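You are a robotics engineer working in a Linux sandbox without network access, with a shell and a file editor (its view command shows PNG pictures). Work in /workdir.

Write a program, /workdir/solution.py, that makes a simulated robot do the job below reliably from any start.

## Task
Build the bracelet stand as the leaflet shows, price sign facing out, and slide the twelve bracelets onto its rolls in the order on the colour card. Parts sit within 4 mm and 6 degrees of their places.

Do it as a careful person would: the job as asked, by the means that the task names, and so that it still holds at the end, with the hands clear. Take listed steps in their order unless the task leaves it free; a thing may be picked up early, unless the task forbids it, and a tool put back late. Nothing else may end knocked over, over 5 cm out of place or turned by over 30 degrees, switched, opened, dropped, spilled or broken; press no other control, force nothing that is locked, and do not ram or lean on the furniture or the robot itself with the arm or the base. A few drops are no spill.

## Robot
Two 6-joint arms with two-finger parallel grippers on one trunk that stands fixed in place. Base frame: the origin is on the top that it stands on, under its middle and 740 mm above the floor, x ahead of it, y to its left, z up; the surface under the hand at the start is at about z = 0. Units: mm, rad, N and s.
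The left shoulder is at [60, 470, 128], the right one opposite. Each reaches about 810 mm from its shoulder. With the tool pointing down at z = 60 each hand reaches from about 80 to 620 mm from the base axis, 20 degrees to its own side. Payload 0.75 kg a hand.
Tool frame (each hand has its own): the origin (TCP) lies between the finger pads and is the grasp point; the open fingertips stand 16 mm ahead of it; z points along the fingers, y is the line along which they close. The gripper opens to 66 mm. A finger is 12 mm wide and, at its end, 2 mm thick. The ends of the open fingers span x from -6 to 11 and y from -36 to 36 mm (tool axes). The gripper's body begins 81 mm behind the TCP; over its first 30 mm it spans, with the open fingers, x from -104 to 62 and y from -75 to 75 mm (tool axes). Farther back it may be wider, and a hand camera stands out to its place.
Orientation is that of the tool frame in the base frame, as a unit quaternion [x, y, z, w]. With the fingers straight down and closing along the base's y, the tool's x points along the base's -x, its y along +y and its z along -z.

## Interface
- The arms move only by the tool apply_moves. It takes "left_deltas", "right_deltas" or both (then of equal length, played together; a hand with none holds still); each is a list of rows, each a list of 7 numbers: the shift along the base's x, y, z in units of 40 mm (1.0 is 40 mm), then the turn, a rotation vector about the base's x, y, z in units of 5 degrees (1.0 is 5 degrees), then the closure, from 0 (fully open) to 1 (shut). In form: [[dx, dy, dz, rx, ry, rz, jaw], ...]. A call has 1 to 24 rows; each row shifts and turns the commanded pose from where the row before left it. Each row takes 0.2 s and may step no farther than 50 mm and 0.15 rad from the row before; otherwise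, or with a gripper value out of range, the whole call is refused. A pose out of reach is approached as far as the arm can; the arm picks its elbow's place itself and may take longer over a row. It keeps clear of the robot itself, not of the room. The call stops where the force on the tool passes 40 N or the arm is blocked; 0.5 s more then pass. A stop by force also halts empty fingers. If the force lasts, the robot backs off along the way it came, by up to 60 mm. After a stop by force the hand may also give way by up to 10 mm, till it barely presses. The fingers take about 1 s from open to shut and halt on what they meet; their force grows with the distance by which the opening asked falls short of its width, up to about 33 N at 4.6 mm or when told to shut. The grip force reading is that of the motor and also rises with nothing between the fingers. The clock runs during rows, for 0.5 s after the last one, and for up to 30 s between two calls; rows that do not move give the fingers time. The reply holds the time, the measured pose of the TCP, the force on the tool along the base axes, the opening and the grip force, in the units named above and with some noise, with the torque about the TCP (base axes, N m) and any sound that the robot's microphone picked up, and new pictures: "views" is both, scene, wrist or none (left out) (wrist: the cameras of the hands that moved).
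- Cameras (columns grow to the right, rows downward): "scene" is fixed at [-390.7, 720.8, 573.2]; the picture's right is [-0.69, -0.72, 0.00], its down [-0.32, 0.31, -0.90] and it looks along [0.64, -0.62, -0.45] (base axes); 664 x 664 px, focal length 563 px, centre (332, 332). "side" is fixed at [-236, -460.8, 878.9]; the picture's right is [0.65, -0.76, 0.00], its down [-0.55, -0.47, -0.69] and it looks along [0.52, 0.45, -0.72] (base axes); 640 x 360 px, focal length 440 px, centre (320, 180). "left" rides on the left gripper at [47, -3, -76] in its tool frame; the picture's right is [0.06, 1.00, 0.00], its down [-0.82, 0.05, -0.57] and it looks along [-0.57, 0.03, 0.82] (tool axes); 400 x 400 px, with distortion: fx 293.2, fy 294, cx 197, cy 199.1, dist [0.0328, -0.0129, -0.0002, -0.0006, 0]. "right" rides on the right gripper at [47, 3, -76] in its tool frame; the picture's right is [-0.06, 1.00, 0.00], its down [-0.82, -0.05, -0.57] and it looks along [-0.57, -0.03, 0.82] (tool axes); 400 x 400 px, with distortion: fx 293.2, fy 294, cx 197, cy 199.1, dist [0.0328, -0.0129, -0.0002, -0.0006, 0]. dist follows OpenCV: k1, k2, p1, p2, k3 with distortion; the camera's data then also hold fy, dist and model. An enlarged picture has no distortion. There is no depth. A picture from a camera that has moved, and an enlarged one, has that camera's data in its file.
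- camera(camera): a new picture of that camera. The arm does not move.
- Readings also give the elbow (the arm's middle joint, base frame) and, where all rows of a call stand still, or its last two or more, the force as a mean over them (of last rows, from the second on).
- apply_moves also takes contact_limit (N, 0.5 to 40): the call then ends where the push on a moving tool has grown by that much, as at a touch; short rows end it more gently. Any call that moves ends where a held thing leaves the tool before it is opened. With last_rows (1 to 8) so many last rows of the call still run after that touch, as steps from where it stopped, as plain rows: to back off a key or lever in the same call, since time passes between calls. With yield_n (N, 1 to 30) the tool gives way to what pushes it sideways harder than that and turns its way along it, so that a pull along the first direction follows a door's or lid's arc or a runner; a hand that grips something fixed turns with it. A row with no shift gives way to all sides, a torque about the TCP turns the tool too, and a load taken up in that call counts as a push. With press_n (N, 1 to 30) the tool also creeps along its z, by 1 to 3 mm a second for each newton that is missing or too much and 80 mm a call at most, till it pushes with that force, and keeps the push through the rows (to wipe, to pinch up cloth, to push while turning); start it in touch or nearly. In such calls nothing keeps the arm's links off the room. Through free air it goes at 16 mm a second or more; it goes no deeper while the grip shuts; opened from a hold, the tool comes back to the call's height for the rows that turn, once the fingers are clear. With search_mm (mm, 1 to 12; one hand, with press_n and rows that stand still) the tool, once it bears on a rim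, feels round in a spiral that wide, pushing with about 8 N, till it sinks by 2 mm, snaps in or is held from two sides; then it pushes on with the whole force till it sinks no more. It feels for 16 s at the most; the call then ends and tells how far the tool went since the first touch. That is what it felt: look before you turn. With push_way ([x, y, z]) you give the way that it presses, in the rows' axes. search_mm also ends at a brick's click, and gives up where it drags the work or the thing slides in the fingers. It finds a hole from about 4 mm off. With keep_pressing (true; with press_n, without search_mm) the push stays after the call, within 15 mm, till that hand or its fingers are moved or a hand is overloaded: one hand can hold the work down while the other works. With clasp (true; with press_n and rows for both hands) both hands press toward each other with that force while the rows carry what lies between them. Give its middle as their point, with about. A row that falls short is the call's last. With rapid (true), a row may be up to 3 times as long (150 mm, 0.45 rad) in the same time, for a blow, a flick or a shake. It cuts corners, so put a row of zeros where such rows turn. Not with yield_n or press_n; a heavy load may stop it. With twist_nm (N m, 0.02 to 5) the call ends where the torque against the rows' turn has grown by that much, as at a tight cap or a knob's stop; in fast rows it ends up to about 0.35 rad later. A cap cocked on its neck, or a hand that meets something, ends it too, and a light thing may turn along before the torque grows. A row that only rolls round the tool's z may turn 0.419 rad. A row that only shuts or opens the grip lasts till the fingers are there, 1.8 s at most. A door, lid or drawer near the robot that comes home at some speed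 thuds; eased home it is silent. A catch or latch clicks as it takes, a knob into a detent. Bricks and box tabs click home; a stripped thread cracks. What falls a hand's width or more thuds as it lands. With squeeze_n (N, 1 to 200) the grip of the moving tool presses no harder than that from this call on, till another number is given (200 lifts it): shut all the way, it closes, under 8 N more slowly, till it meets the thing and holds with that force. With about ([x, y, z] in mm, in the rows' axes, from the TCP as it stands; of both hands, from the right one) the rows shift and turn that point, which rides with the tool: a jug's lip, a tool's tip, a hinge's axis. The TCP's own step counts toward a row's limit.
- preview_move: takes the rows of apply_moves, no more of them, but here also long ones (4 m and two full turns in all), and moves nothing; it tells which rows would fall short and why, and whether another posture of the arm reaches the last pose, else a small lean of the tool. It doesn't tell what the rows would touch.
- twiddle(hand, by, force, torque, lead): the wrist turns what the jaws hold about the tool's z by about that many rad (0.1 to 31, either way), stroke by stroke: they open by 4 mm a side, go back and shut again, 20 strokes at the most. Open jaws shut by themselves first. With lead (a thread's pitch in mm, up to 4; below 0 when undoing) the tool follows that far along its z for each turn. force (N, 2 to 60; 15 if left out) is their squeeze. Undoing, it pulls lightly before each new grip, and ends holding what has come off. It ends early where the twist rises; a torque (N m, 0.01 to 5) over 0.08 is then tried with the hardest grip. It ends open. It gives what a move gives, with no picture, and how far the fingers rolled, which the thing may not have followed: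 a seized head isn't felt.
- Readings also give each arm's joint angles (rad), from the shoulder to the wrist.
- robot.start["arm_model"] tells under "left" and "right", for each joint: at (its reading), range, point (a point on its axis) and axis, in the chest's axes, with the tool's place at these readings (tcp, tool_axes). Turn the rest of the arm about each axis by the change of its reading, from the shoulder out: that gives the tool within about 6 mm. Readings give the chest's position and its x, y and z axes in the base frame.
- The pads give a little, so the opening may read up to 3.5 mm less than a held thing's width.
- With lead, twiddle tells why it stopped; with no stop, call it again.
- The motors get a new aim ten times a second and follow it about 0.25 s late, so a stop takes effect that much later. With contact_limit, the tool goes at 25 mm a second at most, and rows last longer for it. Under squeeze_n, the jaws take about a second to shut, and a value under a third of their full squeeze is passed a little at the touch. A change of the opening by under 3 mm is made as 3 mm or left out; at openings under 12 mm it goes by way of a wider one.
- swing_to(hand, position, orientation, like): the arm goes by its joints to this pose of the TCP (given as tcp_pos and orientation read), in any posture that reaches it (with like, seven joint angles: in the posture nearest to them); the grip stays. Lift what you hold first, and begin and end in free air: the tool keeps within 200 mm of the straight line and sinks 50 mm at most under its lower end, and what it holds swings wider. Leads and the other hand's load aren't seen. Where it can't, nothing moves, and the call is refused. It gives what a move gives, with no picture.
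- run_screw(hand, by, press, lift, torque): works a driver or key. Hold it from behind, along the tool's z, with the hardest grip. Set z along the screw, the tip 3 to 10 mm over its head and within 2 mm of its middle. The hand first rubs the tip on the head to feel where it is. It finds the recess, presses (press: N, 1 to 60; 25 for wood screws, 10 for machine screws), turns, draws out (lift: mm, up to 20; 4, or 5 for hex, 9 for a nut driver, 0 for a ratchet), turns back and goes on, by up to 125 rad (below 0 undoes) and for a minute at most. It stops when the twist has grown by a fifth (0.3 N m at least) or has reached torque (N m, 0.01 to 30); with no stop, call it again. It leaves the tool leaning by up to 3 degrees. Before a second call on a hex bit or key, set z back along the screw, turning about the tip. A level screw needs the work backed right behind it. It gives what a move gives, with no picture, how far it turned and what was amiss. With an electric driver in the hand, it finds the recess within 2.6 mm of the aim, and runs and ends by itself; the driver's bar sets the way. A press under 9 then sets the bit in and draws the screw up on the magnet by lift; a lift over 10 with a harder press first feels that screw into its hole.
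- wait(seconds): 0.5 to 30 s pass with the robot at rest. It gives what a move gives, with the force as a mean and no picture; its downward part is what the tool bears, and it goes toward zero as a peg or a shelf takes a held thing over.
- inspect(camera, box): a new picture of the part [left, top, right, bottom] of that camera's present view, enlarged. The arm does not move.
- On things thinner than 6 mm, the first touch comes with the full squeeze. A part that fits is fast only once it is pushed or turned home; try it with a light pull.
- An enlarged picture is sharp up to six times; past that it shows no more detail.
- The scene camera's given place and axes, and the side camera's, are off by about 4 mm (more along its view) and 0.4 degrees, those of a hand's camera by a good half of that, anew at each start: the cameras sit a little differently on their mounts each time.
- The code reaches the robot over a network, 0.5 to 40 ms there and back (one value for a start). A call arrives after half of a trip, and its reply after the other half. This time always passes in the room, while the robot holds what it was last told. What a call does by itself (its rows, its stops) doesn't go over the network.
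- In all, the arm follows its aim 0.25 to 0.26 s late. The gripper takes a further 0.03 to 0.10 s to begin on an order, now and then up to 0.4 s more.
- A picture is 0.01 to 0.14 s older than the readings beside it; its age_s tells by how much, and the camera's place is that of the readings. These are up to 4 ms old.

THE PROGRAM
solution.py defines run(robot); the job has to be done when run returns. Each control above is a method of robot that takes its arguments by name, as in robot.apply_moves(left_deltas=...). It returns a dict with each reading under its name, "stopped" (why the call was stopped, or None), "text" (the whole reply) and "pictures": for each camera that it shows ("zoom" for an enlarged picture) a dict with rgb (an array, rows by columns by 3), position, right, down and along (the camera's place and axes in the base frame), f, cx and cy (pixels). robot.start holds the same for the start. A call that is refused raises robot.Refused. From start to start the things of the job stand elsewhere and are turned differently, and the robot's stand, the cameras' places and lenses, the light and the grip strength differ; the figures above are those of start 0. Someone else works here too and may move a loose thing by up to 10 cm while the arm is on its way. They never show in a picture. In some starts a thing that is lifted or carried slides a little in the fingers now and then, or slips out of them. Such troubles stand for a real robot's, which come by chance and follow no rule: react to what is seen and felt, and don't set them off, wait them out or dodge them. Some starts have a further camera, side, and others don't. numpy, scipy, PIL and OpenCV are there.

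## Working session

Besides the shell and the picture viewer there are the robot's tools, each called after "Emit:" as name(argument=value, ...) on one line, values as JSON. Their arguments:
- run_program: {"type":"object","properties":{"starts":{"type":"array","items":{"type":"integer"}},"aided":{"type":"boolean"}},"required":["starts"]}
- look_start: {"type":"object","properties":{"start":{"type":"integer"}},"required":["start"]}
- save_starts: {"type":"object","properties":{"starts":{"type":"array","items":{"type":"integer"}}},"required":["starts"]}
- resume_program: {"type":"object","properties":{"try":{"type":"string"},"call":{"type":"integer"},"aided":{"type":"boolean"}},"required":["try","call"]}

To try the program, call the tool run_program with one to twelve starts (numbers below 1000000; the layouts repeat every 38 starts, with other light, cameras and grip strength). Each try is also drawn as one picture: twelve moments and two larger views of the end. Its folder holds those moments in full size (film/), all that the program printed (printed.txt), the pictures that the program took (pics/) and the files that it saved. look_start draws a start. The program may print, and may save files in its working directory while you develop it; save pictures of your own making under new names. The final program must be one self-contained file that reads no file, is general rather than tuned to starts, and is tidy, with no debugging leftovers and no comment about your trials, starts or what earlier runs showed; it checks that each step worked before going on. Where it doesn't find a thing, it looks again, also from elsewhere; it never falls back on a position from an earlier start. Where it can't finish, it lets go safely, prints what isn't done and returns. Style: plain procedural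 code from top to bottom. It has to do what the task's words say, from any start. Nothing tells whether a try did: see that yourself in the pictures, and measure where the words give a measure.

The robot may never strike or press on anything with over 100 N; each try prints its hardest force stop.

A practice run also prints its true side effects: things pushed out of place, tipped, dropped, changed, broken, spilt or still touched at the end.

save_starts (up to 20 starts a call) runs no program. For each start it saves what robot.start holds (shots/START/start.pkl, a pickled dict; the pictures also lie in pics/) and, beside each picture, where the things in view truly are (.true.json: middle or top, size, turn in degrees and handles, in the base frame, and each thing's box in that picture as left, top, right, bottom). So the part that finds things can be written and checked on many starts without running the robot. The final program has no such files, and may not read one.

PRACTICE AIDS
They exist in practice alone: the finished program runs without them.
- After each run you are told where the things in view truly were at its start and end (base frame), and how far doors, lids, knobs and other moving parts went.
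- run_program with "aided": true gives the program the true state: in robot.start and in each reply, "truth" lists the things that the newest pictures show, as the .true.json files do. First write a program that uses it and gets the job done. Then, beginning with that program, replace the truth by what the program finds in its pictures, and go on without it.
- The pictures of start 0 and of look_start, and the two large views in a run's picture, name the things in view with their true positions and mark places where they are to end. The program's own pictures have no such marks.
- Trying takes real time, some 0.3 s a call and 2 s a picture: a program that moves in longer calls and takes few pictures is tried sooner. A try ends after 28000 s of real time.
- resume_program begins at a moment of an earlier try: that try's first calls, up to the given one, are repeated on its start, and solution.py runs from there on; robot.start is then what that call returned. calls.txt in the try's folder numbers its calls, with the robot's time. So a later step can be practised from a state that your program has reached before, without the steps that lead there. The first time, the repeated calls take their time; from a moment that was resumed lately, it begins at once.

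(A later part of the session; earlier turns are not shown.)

Emit:
run_program(starts=[201,202,203,204,205,206,209,210])

```text
start 201: the program ran to its end; ended at 1791 s after 796 calls; force stops 0; side effects: none; picture: runs/041_start201/film.png
truly, at the start (base frame, mm): weighted stand base middle [481.0, 22.0, 15.0], turned 180.0 degrees; short oak post middle [474.0, 198.0, 57.0], turned -110.0 degrees; velvet roll middle [395.0, -250.0, 21.0], turned -90.0 degrees; studded bracelet middle [554.0, 387.0, 10.0], turned 81.0 degrees; studded bracelet middle [469.0, 420.0, 10.0], turned 92.0 degrees; studded bracelet middle [387.0, 188.0, 10.0], turned -118.0 degrees; studded bracelet middle [358.0, 35.0, 10.0], turned -95.0 degrees; studded bracelet middle [189.0, -326.0, 10.0], turned -173.0 degrees; studded bracelet middle [299.0, -187.0, 28.0], turned 176.0 degrees; tall oak post middle [496.0, 258.0, 95.0], turned -110.0 degrees; velvet roll middle [483.0, -307.0, 21.0], turned -77.0 degrees; studded bracelet middle [236.0, 415.0, 10.0], turned -155.0 degrees; studded bracelet middle [378.0, 353.0, 10.0], turned -111.0 degrees; studded bracelet middle [184.0, 273.0, 10.0], turned -122.0 degrees; studded bracelet middle [132.0, -240.0, 32.0], turned -122.0 degrees; studded bracelet middle [304.0, -407.0, 10.0], turned -77.0 degrees
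truly, at the end (base frame, mm): weighted stand base middle [340.0, -22.0, 15.0], turned -121.0 degrees; short oak post middle [310.0, -4.0, 61.0], turned 58.0 degrees; velvet roll middle [310.0, -4.0, 116.0], turned -122.0 degrees; studded bracelet middle [348.0, 58.0, 109.0], turned 59.0 degrees; studded bracelet middle [336.0, 39.0, 109.0], turned 58.0 degrees; studded bracelet middle [325.0, 20.0, 109.0], turned 58.0 degrees; studded bracelet middle [295.0, -29.0, 109.0], turned 57.0 degrees; studded bracelet middle [284.0, -46.0, 109.0], turned -122.0 degrees; studded bracelet middle [273.0, -65.0, 109.0], turned -122.0 degrees; tall oak post middle [396.0, -56.0, 99.0], turned -31.0 degrees; velvet roll middle [396.0, -55.0, 191.0], turned -121.0 degrees; studded bracelet middle [433.0, 7.0, 184.0], turned 60.0 degrees; studded bracelet middle [422.0, -11.0, 184.0], turned 59.0 degrees; studded bracelet middle [411.0, -30.0, 184.0], turned 59.0 degrees; studded bracelet middle [382.0, -79.0, 184.0], turned -121.0 degrees; studded bracelet middle [370.0, -98.0, 184.0], turned -120.0 degrees

start 202: the program ran to its end; ended at 1561 s after 717 calls; force stops 0; side effects: none; picture: runs/041_start202/film.png
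truly, at the start (base frame, mm): weighted stand base middle [425.0, 16.0, 15.0], turned -93.0 degrees; short oak post middle [485.0, 147.0, 57.0], turned -60.0 degrees; velvet roll middle [404.0, -220.0, 21.0], turned -88.0 degrees; studded bracelet middle [198.0, 378.0, 10.0], turned -121.0 degrees; studded bracelet middle [176.0, 56.0, 10.0], turned -84.0 degrees; studded bracelet middle [524.0, 391.0, 10.0], turned 0.0 degrees; studded bracelet middle [129.0, -178.0, 10.0], turned -99.0 degrees; studded bracelet middle [130.0, -65.0, 10.0], turned 143.0 degrees; studded bracelet middle [349.0, -298.0, 28.0], turned 179.0 degrees; tall oak post middle [453.0, 202.0, 95.0], turned -60.0 degrees; velvet roll middle [481.0, -249.0, 21.0], turned -90.0 degrees; studded bracelet middle [395.0, 360.0, 10.0], turned 68.0 degrees; studded bracelet middle [151.0, 238.0, 10.0], turned -89.0 degrees; studded bracelet middle [298.0, 460.0, 10.0], turned 87.0 degrees; studded bracelet middle [197.0, -366.0, 10.0], turned 39.0 degrees; studded bracelet middle [290.0, -175.0, 32.0], turned -90.0 degrees
truly, at the end (base frame, mm): weighted stand base middle [425.0, 16.0, 15.0], turned -93.0 degrees; short oak post middle [390.0, 17.0, 61.0], turned 177.0 degrees; velvet roll middle [390.0, 17.0, 116.0], turned -93.0 degrees; studded bracelet middle [394.0, 89.0, 109.0], turned 87.0 degrees; studded bracelet middle [393.0, 65.0, 109.0], turned 84.0 degrees; studded bracelet middle [391.0, 44.0, 109.0], turned 87.0 degrees; studded bracelet middle [388.0, -11.0, 109.0], turned -93.0 degrees; studded bracelet middle [387.0, -33.0, 109.0], turned -93.0 degrees; studded bracelet middle [386.0, -55.0, 109.0], turned 87.0 degrees; tall oak post middle [490.0, 12.0, 99.0], turned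 177.0 degrees; velvet roll middle [490.0, 12.0, 191.0], turned -93.0 degrees; studded bracelet middle [494.0, 84.0, 184.0], turned 87.0 degrees; studded bracelet middle [492.0, 63.0, 184.0], turned 88.0 degrees; studded bracelet middle [491.0, 41.0, 184.0], turned 88.0 degrees; studded bracelet middle [488.0, -16.0, 184.0], turned -94.0 degrees; studded bracelet middle [487.0, -38.0, 184.0], turned -94.0 degrees

start 203: the program ran to its end; ended at 1697 s after 777 calls; force stops 0; side effects: none; picture: runs/041_start203/film.png
truly, at the start (base frame, mm): weighted stand base middle [395.0, 100.0, 15.0], turned -90.0 degrees; short oak post middle [490.0, 318.0, 57.0], turned -90.0 degrees; velvet roll middle [395.0, -150.0, 21.0], turned -90.0 degrees; studded bracelet middle [305.0, 530.0, 10.0], turned -124.0 degrees; studded bracelet middle [531.0, 469.0, 10.0], turned 72.0 degrees; studded bracelet middle [398.0, 253.0, 10.0], turned 109.0 degrees; studded bracelet middle [470.0, -13.0, 10.0], turned 94.0 degrees; studded bracelet middle [366.0, -321.0, 10.0], turned 137.0 degrees; studded bracelet middle [326.0, -25.0, 10.0], turned -150.0 degrees; tall oak post middle [490.0, 382.0, 95.0], turned -90.0 degrees; velvet roll middle [469.0, -202.0, 21.0], turned -80.0 degrees; studded bracelet middle [574.0, 276.0, 10.0], turned 102.0 degrees; studded bracelet middle [395.0, 344.0, 10.0], turned 59.0 degrees; studded bracelet middle [163.0, 216.0, 10.0], turned -73.0 degrees; studded bracelet middle [190.0, -288.0, 10.0], turned 56.0 degrees; studded bracelet middle [182.0, -88.0, 10.0], turned 179.0 degrees
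truly, at the end (base frame, mm): weighted stand base middle [395.0, 100.0, 15.0], turned -90.0 degrees; short oak post middle [360.0, 100.0, 61.0], turned 180.0 degrees; velvet roll middle [460.0, 100.0, 191.0], turned -90.0 degrees; studded bracelet middle [361.0, 172.0, 109.0], turned 89.0 degrees; studded bracelet middle [460.0, 29.0, 184.0], turned -90.0 degrees; studded bracelet middle [360.0, 128.0, 109.0], turned 90.0 degrees; studded bracelet middle [360.0, 72.0, 109.0], turned 90.0 degrees; studded bracelet middle [359.0, 51.0, 109.0], turned -89.0 degrees; studded bracelet middle [359.0, 28.0, 109.0], turned -90.0 degrees; tall oak post middle [460.0, 100.0, 99.0], turned -90.0 degrees; velvet roll middle [360.0, 100.0, 116.0], turned -91.0 degrees; studded bracelet middle [460.0, 173.0, 184.0], turned 90.0 degrees; studded bracelet middle [460.0, 150.0, 184.0], turned 90.0 degrees; studded bracelet middle [460.0, 128.0, 184.0], turned 89.0 degrees; studded bracelet middle [460.0, 73.0, 184.0], turned -90.0 degrees; studded bracelet middle [460.0, 51.0, 184.0], turned -90.0 degrees

start 204: the program ran to its end; ended at 1613 s after 744 calls; force stops 0; side effects: none; picture: runs/041_start204/film.png
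truly, at the start (base frame, mm): weighted stand base middle [395.0, 0.0, 15.0], turned -90.0 degrees; short oak post middle [507.0, 237.0, 57.0], turned -93.0 degrees; velvet roll middle [395.0, -250.0, 21.0], turned -90.0 degrees; studded bracelet middle [393.0, 133.0, 10.0], turned -10.0 degrees; studded bracelet middle [340.0, 419.0, 10.0], turned 67.0 degrees; studded bracelet middle [264.0, 118.0, 10.0], turned 8.0 degrees; studded bracelet middle [290.0, -235.0, 32.0], turned -90.0 degrees; studded bracelet middle [113.0, -279.0, 10.0], turned -2.0 degrees; studded bracelet middle [544.0, -85.0, 10.0], turned 38.0 degrees; tall oak post middle [511.0, 301.0, 95.0], turned -93.0 degrees; velvet roll middle [480.0, -257.0, 21.0], turned -93.0 degrees; studded bracelet middle [395.0, 262.0, 10.0], turned 142.0 degrees; studded bracelet middle [577.0, 79.0, 10.0], turned 178.0 degrees; studded bracelet middle [196.0, 203.0, 10.0], turned 22.0 degrees; studded bracelet middle [314.0, -422.0, 10.0], turned 13.0 degrees; studded bracelet middle [331.0, -126.0, 10.0], turned 14.0 degrees
truly, at the end (base frame, mm): weighted stand base middle [395.0, 0.0, 15.0], turned -90.0 degrees; short oak post middle [360.0, 0.0, 61.0], turned -180.0 degrees; velvet roll middle [360.0, 0.0, 116.0], turned 90.0 degrees; studded bracelet middle [360.0, 71.0, 109.0], turned 90.0 degrees; studded bracelet middle [360.0, 51.0, 109.0], turned 90.0 degrees; studded bracelet middle [360.0, 28.0, 109.0], turned 90.0 degrees; studded bracelet middle [360.0, -28.0, 109.0], turned 90.0 degrees; studded bracelet middle [360.0, -49.0, 109.0], turned -90.0 degrees; studded bracelet middle [359.0, -73.0, 109.0], turned -91.0 degrees; tall oak post middle [460.0, 0.0, 99.0], turned -90.0 degrees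; velvet roll middle [460.0, 0.0, 191.0], turned -90.0 degrees; studded bracelet middle [460.0, 73.0, 184.0], turned 90.0 degrees; studded bracelet middle [460.0, 49.0, 184.0], turned 90.0 degrees; studded bracelet middle [460.0, 27.0, 184.0], turned 90.0 degrees; studded bracelet middle [460.0, -27.0, 184.0], turned -91.0 degrees; studded bracelet middle [460.0, -50.0, 184.0], turned -89.0 degrees

start 205: the program ran to its end; ended at 1498 s after 687 calls; force stops 0; side effects: none; picture: runs/041_start205/film.png
truly, at the start (base frame, mm): weighted stand base middle [395.0, 0.0, 15.0], turned -90.0 degrees; short oak post middle [430.0, 200.0, 57.0], turned -94.0 degrees; velvet roll middle [387.0, -280.0, 21.0], turned -85.0 degrees; studded bracelet middle [128.0, 134.0, 10.0], turned 129.0 degrees; studded bracelet middle [553.0, 243.0, 10.0], turned 129.0 degrees; studded bracelet middle [235.0, 70.0, 10.0], turned 58.0 degrees; studded bracelet middle [203.0, -80.0, 10.0], turned -93.0 degrees; studded bracelet middle [108.0, -299.0, 10.0], turned 130.0 degrees; studded bracelet middle [349.0, -123.0, 10.0], turned 121.0 degrees; tall oak post middle [435.0, 264.0, 95.0], turned -94.0 degrees; velvet roll middle [474.0, -251.0, 21.0], turned -91.0 degrees; studded bracelet middle [122.0, 239.0, 10.0], turned -33.0 degrees; studded bracelet middle [586.0, -2.0, 10.0], turned 169.0 degrees; studded bracelet middle [380.0, 471.0, 10.0], turned -166.0 degrees; studded bracelet middle [221.0, -425.0, 10.0], turned -46.0 degrees; studded bracelet middle [113.0, -182.0, 10.0], turned -30.0 degrees
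truly, at the end (base frame, mm): weighted stand base middle [395.0, 0.0, 15.0], turned -90.0 degrees; short oak post middle [360.0, 0.0, 61.0], turned 180.0 degrees; velvet roll middle [360.0, 0.0, 116.0], turned 90.0 degrees; studded bracelet middle [361.0, 72.0, 109.0], turned 89.0 degrees; studded bracelet middle [361.0, 50.0, 109.0], turned 89.0 degrees; studded bracelet middle [360.0, 26.0, 109.0], turned 90.0 degrees; studded bracelet middle [360.0, -29.0, 109.0], turned -90.0 degrees; studded bracelet middle [360.0, -50.0, 109.0], turned -91.0 degrees; studded bracelet middle [460.0, 49.0, 184.0], turned 91.0 degrees; tall oak post middle [460.0, 0.0, 99.0], turned -90.0 degrees; velvet roll middle [460.0, 0.0, 191.0], turned -90.0 degrees; studded bracelet middle [460.0, 72.0, 184.0], turned 90.0 degrees; studded bracelet middle [360.0, -73.0, 109.0], turned -90.0 degrees; studded bracelet middle [460.0, 28.0, 184.0], turned 90.0 degrees; studded bracelet middle [460.0, -27.0, 184.0], turned -89.0 degrees; studded bracelet middle [460.0, -49.0, 184.0], turned -91.0 degrees

start 206: the program ran to its end; ended at 1711 s after 777 calls; force stops 0; side effects: none; picture: runs/041_start206/film.png
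truly, at the start (base frame, mm): weighted stand base middle [395.0, 0.0, 15.0], turned -90.0 degrees; short oak post middle [448.0, 273.0, 57.0], turned -92.0 degrees; velvet roll middle [395.0, -250.0, 21.0], turned -90.0 degrees; studded bracelet middle [178.0, 254.0, 10.0], turned -35.0 degrees; studded bracelet middle [368.0, 344.0, 10.0], turned 148.0 degrees; studded bracelet middle [471.0, 157.0, 10.0], turned 169.0 degrees; studded bracelet middle [332.0, -104.0, 10.0], turned -97.0 degrees; studded bracelet middle [327.0, -390.0, 10.0], turned 26.0 degrees; studded bracelet middle [229.0, -226.0, 10.0], turned 11.0 degrees; tall oak post middle [451.0, 337.0, 95.0], turned -92.0 degrees; velvet roll middle [482.0, -256.0, 21.0], turned -89.0 degrees; studded bracelet middle [368.0, 103.0, 10.0], turned 152.0 degrees; studded bracelet middle [211.0, 75.0, 10.0], turned -116.0 degrees; studded bracelet middle [168.0, 369.0, 10.0], turned -130.0 degrees; studded bracelet middle [155.0, -308.0, 10.0], turned 15.0 degrees; studded bracelet middle [430.0, -115.0, 10.0], turned 9.0 degrees
truly, at the end (base frame, mm): weighted stand base middle [395.0, 0.0, 15.0], turned -90.0 degrees; short oak post middle [360.0, 0.0, 61.0], turned 180.0 degrees; velvet roll middle [360.0, 0.0, 116.0], turned 90.0 degrees; studded bracelet middle [360.0, 71.0, 109.0], turned 90.0 degrees; studded bracelet middle [360.0, 51.0, 109.0], turned 90.0 degrees; studded bracelet middle [360.0, 29.0, 109.0], turned 90.0 degrees; studded bracelet middle [460.0, 73.0, 184.0], turned -90.0 degrees; studded bracelet middle [360.0, -49.0, 109.0], turned -90.0 degrees; studded bracelet middle [359.0, -73.0, 109.0], turned -90.0 degrees; tall oak post middle [460.0, 0.0, 99.0], turned -90.0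 degrees; velvet roll middle [459.0, 0.0, 191.0], turned -90.0 degrees; studded bracelet middle [360.0, -28.0, 109.0], turned -90.0 degrees; studded bracelet middle [460.0, 48.0, 184.0], turned 91.0 degrees; studded bracelet middle [460.0, 28.0, 184.0], turned 91.0 degrees; studded bracelet middle [459.0, -28.0, 184.0], turned -90.0 degrees; studded bracelet middle [459.0, -49.0, 184.0], turned -91.0 degrees

start 209: the program ran to its end; ended at 1608 s after 722 calls; force stops 0; side effects: none; picture: runs/041_start209/film.png
truly, at the start (base frame, mm): weighted stand base middle [395.0, 0.0, 15.0], turned -90.0 degrees; short oak post middle [462.0, 269.0, 57.0], turned -73.0 degrees; velvet roll middle [393.0, -232.0, 21.0], turned -80.0 degrees; studded bracelet middle [201.0, 365.0, 10.0], turned 94.0 degrees; studded bracelet middle [164.0, 126.0, 10.0], turned 159.0 degrees; studded bracelet middle [356.0, 239.0, 10.0], turned 178.0 degrees; studded bracelet middle [436.0, -420.0, 10.0], turned 82.0 degrees; studded bracelet middle [252.0, -424.0, 10.0], turned 123.0 degrees; studded bracelet middle [298.0, 107.0, 10.0], turned -154.0 degrees; tall oak post middle [443.0, 330.0, 95.0], turned -73.0 degrees; velvet roll middle [474.0, -263.0, 21.0], turned -90.0 degrees; studded bracelet middle [521.0, 260.0, 10.0], turned 20.0 degrees; studded bracelet middle [405.0, 147.0, 10.0], turned -49.0 degrees; studded bracelet middle [590.0, 69.0, 10.0], turned -94.0 degrees; studded bracelet middle [177.0, -327.0, 10.0], turned 0.0 degrees; studded bracelet middle [166.0, -156.0, 10.0], turned -19.0 degrees
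truly, at the end (base frame, mm): weighted stand base middle [395.0, 0.0, 15.0], turned -90.0 degrees; short oak post middle [360.0, 0.0, 61.0], turned 180.0 degrees; velvet roll middle [360.0, 1.0, 116.0], turned 90.0 degrees; studded bracelet middle [360.0, 72.0, 109.0], turned 89.0 degrees; studded bracelet middle [360.0, 51.0, 109.0], turned 90.0 degrees; studded bracelet middle [360.0, 30.0, 109.0], turned 90.0 degrees; studded bracelet middle [360.0, -28.0, 109.0], turned -91.0 degrees; studded bracelet middle [360.0, -51.0, 109.0], turned -91.0 degrees; studded bracelet middle [360.0, -71.0, 109.0], turned -90.0 degrees; tall oak post middle [460.0, 0.0, 99.0], turned -90.0 degrees; velvet roll middle [460.0, 0.0, 191.0], turned -90.0 degrees; studded bracelet middle [460.0, 74.0, 184.0], turned 91.0 degrees; studded bracelet middle [460.0, 49.0, 184.0], turned 90.0 degrees; studded bracelet middle [460.0, 28.0, 184.0], turned 91.0 degrees; studded bracelet middle [460.0, -27.0, 184.0], turned -91.0 degrees; studded bracelet middle [460.0, -49.0, 184.0], turned -90.0 degrees

start 210: the program ran to its end; ended at 1554 s after 706 calls; force stops 0; side effects: none; picture: runs/041_start210/film.png
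truly, at the start (base frame, mm): weighted stand base middle [378.0, 1.0, 15.0], turned -86.0 degrees; short oak post middle [499.0, 241.0, 57.0], turned -89.0 degrees; velvet roll middle [395.0, -250.0, 21.0], turned -90.0 degrees; studded bracelet middle [515.0, 139.0, 10.0], turned -7.0 degrees; studded bracelet middle [193.0, 291.0, 10.0], turned 175.0 degrees; studded bracelet middle [178.0, 146.0, 10.0], turned -165.0 degrees; studded bracelet middle [251.0, -460.0, 10.0], turned -176.0 degrees; studded bracelet middle [473.0, -127.0, 10.0], turned 53.0 degrees; studded bracelet middle [365.0, -394.0, 10.0], turned -173.0 degrees; tall oak post middle [498.0, 305.0, 95.0], turned -89.0 degrees; velvet roll middle [482.0, -331.0, 21.0], turned -75.0 degrees; studded bracelet middle [324.0, 411.0, 10.0], turned -62.0 degrees; studded bracelet middle [383.0, 126.0, 10.0], turned 1.0 degrees; studded bracelet middle [415.0, 335.0, 10.0], turned -173.0 degrees; studded bracelet middle [348.0, -120.0, 10.0], turned 76.0 degrees; studded bracelet middle [509.0, -195.0, 10.0], turned -52.0 degrees
truly, at the end (base frame, mm): weighted stand base middle [378.0, 2.0, 15.0], turned -86.0 degrees; short oak post middle [343.0, 0.0, 61.0], turned -86.0 degrees; velvet roll middle [343.0, 0.0, 116.0], turned -86.0 degrees; studded bracelet middle [339.0, 70.0, 109.0], turned 94.0 degrees; studded bracelet middle [340.0, 50.0, 109.0], turned 94.0 degrees; studded bracelet middle [342.0, 27.0, 109.0], turned 94.0 degrees; studded bracelet middle [345.0, -28.0, 109.0], turned -87.0 degrees; studded bracelet middle [347.0, -51.0, 109.0], turned -86.0 degrees; studded bracelet middle [348.0, -71.0, 109.0], turned -87.0 degrees; tall oak post middle [443.0, 6.0, 99.0], turned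 -86.0 degrees; velvet roll middle [443.0, 6.0, 191.0], turned 94.0 degrees; studded bracelet middle [438.0, 78.0, 184.0], turned 94.0 degrees; studded bracelet middle [439.0, 55.0, 184.0], turned 94.0 degrees; studded bracelet middle [441.0, 34.0, 184.0], turned 94.0 degrees; studded bracelet middle [444.0, -22.0, 184.0], turned -86.0 degrees; studded bracelet middle [446.0, -44.0, 184.0], turned -86.0 degrees
```

```bash
cd /workdir; N=40 tmp/sum2.sh 041 | grep -v "Moving the .* bracelet\|Looking for the base\|towed\|real time" | cut -c1-110; cat tmp/sum2.sh; wc -l src/*.py solution.py
```

```text
## 041_start201
  [65] Moving the roll to a handier spot.
  [737] Moving the sign to a handier spot.
  [794] The stand is built.
## 041_start202
  [282] TEXT ["left hand out of reach, approached as far as the arm can: row 3 (row 3: the arm would meet the 
  [283] TEXT ["left hand out of reach, approached as far as the arm can: row 1 (row 1: the arm would meet the 
  [283] ! the fingers do not get to the teal bracelet
      2   [652] ! the sign does not go in
  [672] ! the sign has slid in the hand
  [674] Moving the sign to a handier spot.
  [715] The stand is built.
## 041_start203
  [110] ! the short post does not go in
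  [426] Moving the roll to a handier spot.
  [714] Moving the sign to a handier spot.
  [775] The stand is built.
## 041_start204
  [125] ! the sign is not where it was
  [127] Looking for the sign
  [673] orange 72 off 2.9/3.0
  [742] The stand is built.
## 041_start205
  [685] The stand is built.
## 041_start206
      2   [135] Moving the sign to a handier spot.
  [775] The stand is built.
## 041_start209
  [720] The stand is built.
## 041_start210
  [227] red 28 off 2.8/2.5
  [704] The stand is built.
#!/bin/bash
# only the unusual events of runs given by number prefix
for n in "$@"; do for d in /workdir/runs/${n}*; do echo "## ${d##*/}"; 
awk '/\] ==/{job=$3" "$4" "$5; sub(/ bracelet/,"",job); n=0; next}
/off by/{n++; if($4>=2.5&&$4<60)print "  "$1, job, "off", $4"/"$6; next}
/PRINT|stopped|TEXT|Trace|Error|real time|towed/{sub(/PRINT /,""); sub(/Trying again: /,"! "); print "  "substr($0,1,125)}' $d/out.txt | uniq -f1 -c | sed 's/^ *1 //' | head -${N:-30}; done; done
   207 src/a_geometry.py
   109 src/b_arms.py
   210 src/c_pictures.py
   146 src/d_find.py
    61 src/e_calib.py
   225 src/f_motion.py
    84 src/g_survey.py
    93 src/h_grasp.py
   264 src/i_watch.py
   156 src/j_handle.py
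   270 src/k_build.py
   173 src/l_room.py
    72 src/m_main.py
  2137 solution.py
  4207 total
```

```bash
cd /workdir; cat tmp/build.py; cat tmp/ends.py; python3 tmp/ends.py 041; ls runs | tail -20; ls runs/041_start202
```

```text
"""build.py [final | test file]: assemble solution.py"""
import sys,glob,re
s=''.join(open(f).read() for f in sorted(glob.glob('/workdir/src/*.py')))
if len(sys.argv)>1 and sys.argv[1]=='final':
    s=''.join(l for l in s.splitlines(True) if not re.match(r'\s*(LOG|SHOW|dump)\(',l))
else:
    if len(sys.argv)>1: s+='\n\n'+open(sys.argv[1]).read()
    s+=open('/workdir/tmp/hooks.py').read()
compile(s,'solution.py','exec'); open('/workdir/solution.py','w').write(s); print(len(s.splitlines()),'lines')
import sys,glob,os,cv2,numpy as np
# last two enlarged pictures of each run
tiles=[]
for d in sorted(glob.glob('/workdir/runs/%s*'%sys.argv[1])):
    fs=sorted(glob.glob(d+'/pics/*.png'),key=lambda f:int(os.path.basename(f).split('_')[0]))
    for f in fs[-2:]:
        im=cv2.resize(cv2.imread(f),(380,380),interpolation=cv2.INTER_AREA)
        cv2.putText(im,d.split('_')[-1],(4,16),0,.6,(0,255,255),2); tiles.append(im)
while len(tiles)%4: tiles.append(tiles[0]*0)
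cv2.imwrite('/workdir/tmp/o.png',np.vstack([np.hstack(tiles[i:i+4]) for i in range(0,len(tiles),4)]))
039_start170
039_start175
040_start190
040_start191
040_start192
040_start193
040_start196
040_start198
040_start199
040_start200
041_start201
041_start202
041_start203
041_start204
041_start205
041_start206
041_start209
041_start210
x034_93
x034_94
aligns.pkl
calls.txt
film
film.png
motion.pkl
out.txt
pics
printed.txt
s138.pkl
s173.pkl
s206.pkl
s244.pkl
s275.pkl
s316.pkl
s351.pkl
s386.pkl
s432.pkl
s465.pkl
s502.pkl
s534.pkl
s564.pkl
s58.pkl
s595.pkl
s629.pkl
s715.pkl
s93.pkl
solution.py
state.pkl
v001_card.jpg
v002_locate.jpg
v003_take.jpg
v004_measure.jpg
v005_measure.jpg
v006_measure.jpg
v007_measure.jpg
v008_locate.jpg
v009_locate.jpg
v010_locate.jpg
v011_take.jpg
v012_measure.jpg
v013_measure.jpg
v014_measure.jpg
v015_measure.jpg
v016_locate.jpg
v017_take.jpg
v018_held.jpg
v019_held.jpg
v020_held.jpg
v021_measure.jpg
v022_measure.jpg
v023_locate.jpg
v024_take.jpg
v025_held.jpg
v026_held.jpg
v027_held.jpg
v028_measure.jpg
v029_measure.jpg
v030_locate.jpg
v031_take.jpg
v032_held.jpg
v033_held.jpg
v034_held.jpg
v035_measure.jpg
v036_measure.jpg
v037_locate.jpg
v038_take.jpg
v039_held.jpg
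v040_held.jpg
v041_held.jpg
v042_measure.jpg
v043_measure.jpg
v044_locate.jpg
v045_take.jpg
v046_locate.jpg
v047_take.jpg
v048_held.jpg
v049_held.jpg
v050_measure.jpg
v051_measure.jpg
v052_locate.jpg
v053_take.jpg
v054_measure.jpg
v055_measure.jpg
v056_held.jpg
v057_held.jpg
v058_measure.jpg
v059_measure.jpg
v060_locate.jpg
v061_take.jpg
v062_measure.jpg
v063_measure.jpg
v064_measure.jpg
v065_measure.jpg
v066_locate.jpg
v067_locate.jpg
v068_locate.jpg
v069_take.jpg
v070_measure.jpg
v071_measure.jpg
v072_measure.jpg
v073_measure.jpg
v074_locate.jpg
v075_take.jpg
v076_held.jpg
v077_held.jpg
v078_held.jpg
v079_measure.jpg
v080_measure.jpg
v081_locate.jpg
v082_take.jpg
v083_held.jpg
v084_held.jpg
v085_not_held.jpg
v086_measure.jpg
v087_measure.jpg
v088_locate.jpg
v089_take.jpg
v090_held.jpg
v091_held.jpg
v092_held.jpg
v093_measure.jpg
v094_measure.jpg
v095_locate.jpg
v096_take.jpg
v097_held.jpg
v098_held.jpg
v099_held.jpg
v100_measure.jpg
v101_measure.jpg
v102_locate.jpg
v103_take.jpg
v104_held.jpg
v105_held.jpg
v106_measure.jpg
v107_measure.jpg
v108_locate.jpg
v109_take.jpg
v110_measure.jpg
v111_measure.jpg
v112_held.jpg
v113_held.jpg
v114_measure.jpg
v115_measure.jpg
v116_locate.jpg
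v117_locate.jpg
v118_locate.jpg
v119_take.jpg
v120_held.jpg
v121_held.jpg
v122_measure.jpg
v123_measure.jpg
v124_locate.jpg
v125_take.jpg
v126_held.jpg
v127_held.jpg
v128_measure.jpg
v129_measure.jpg
```

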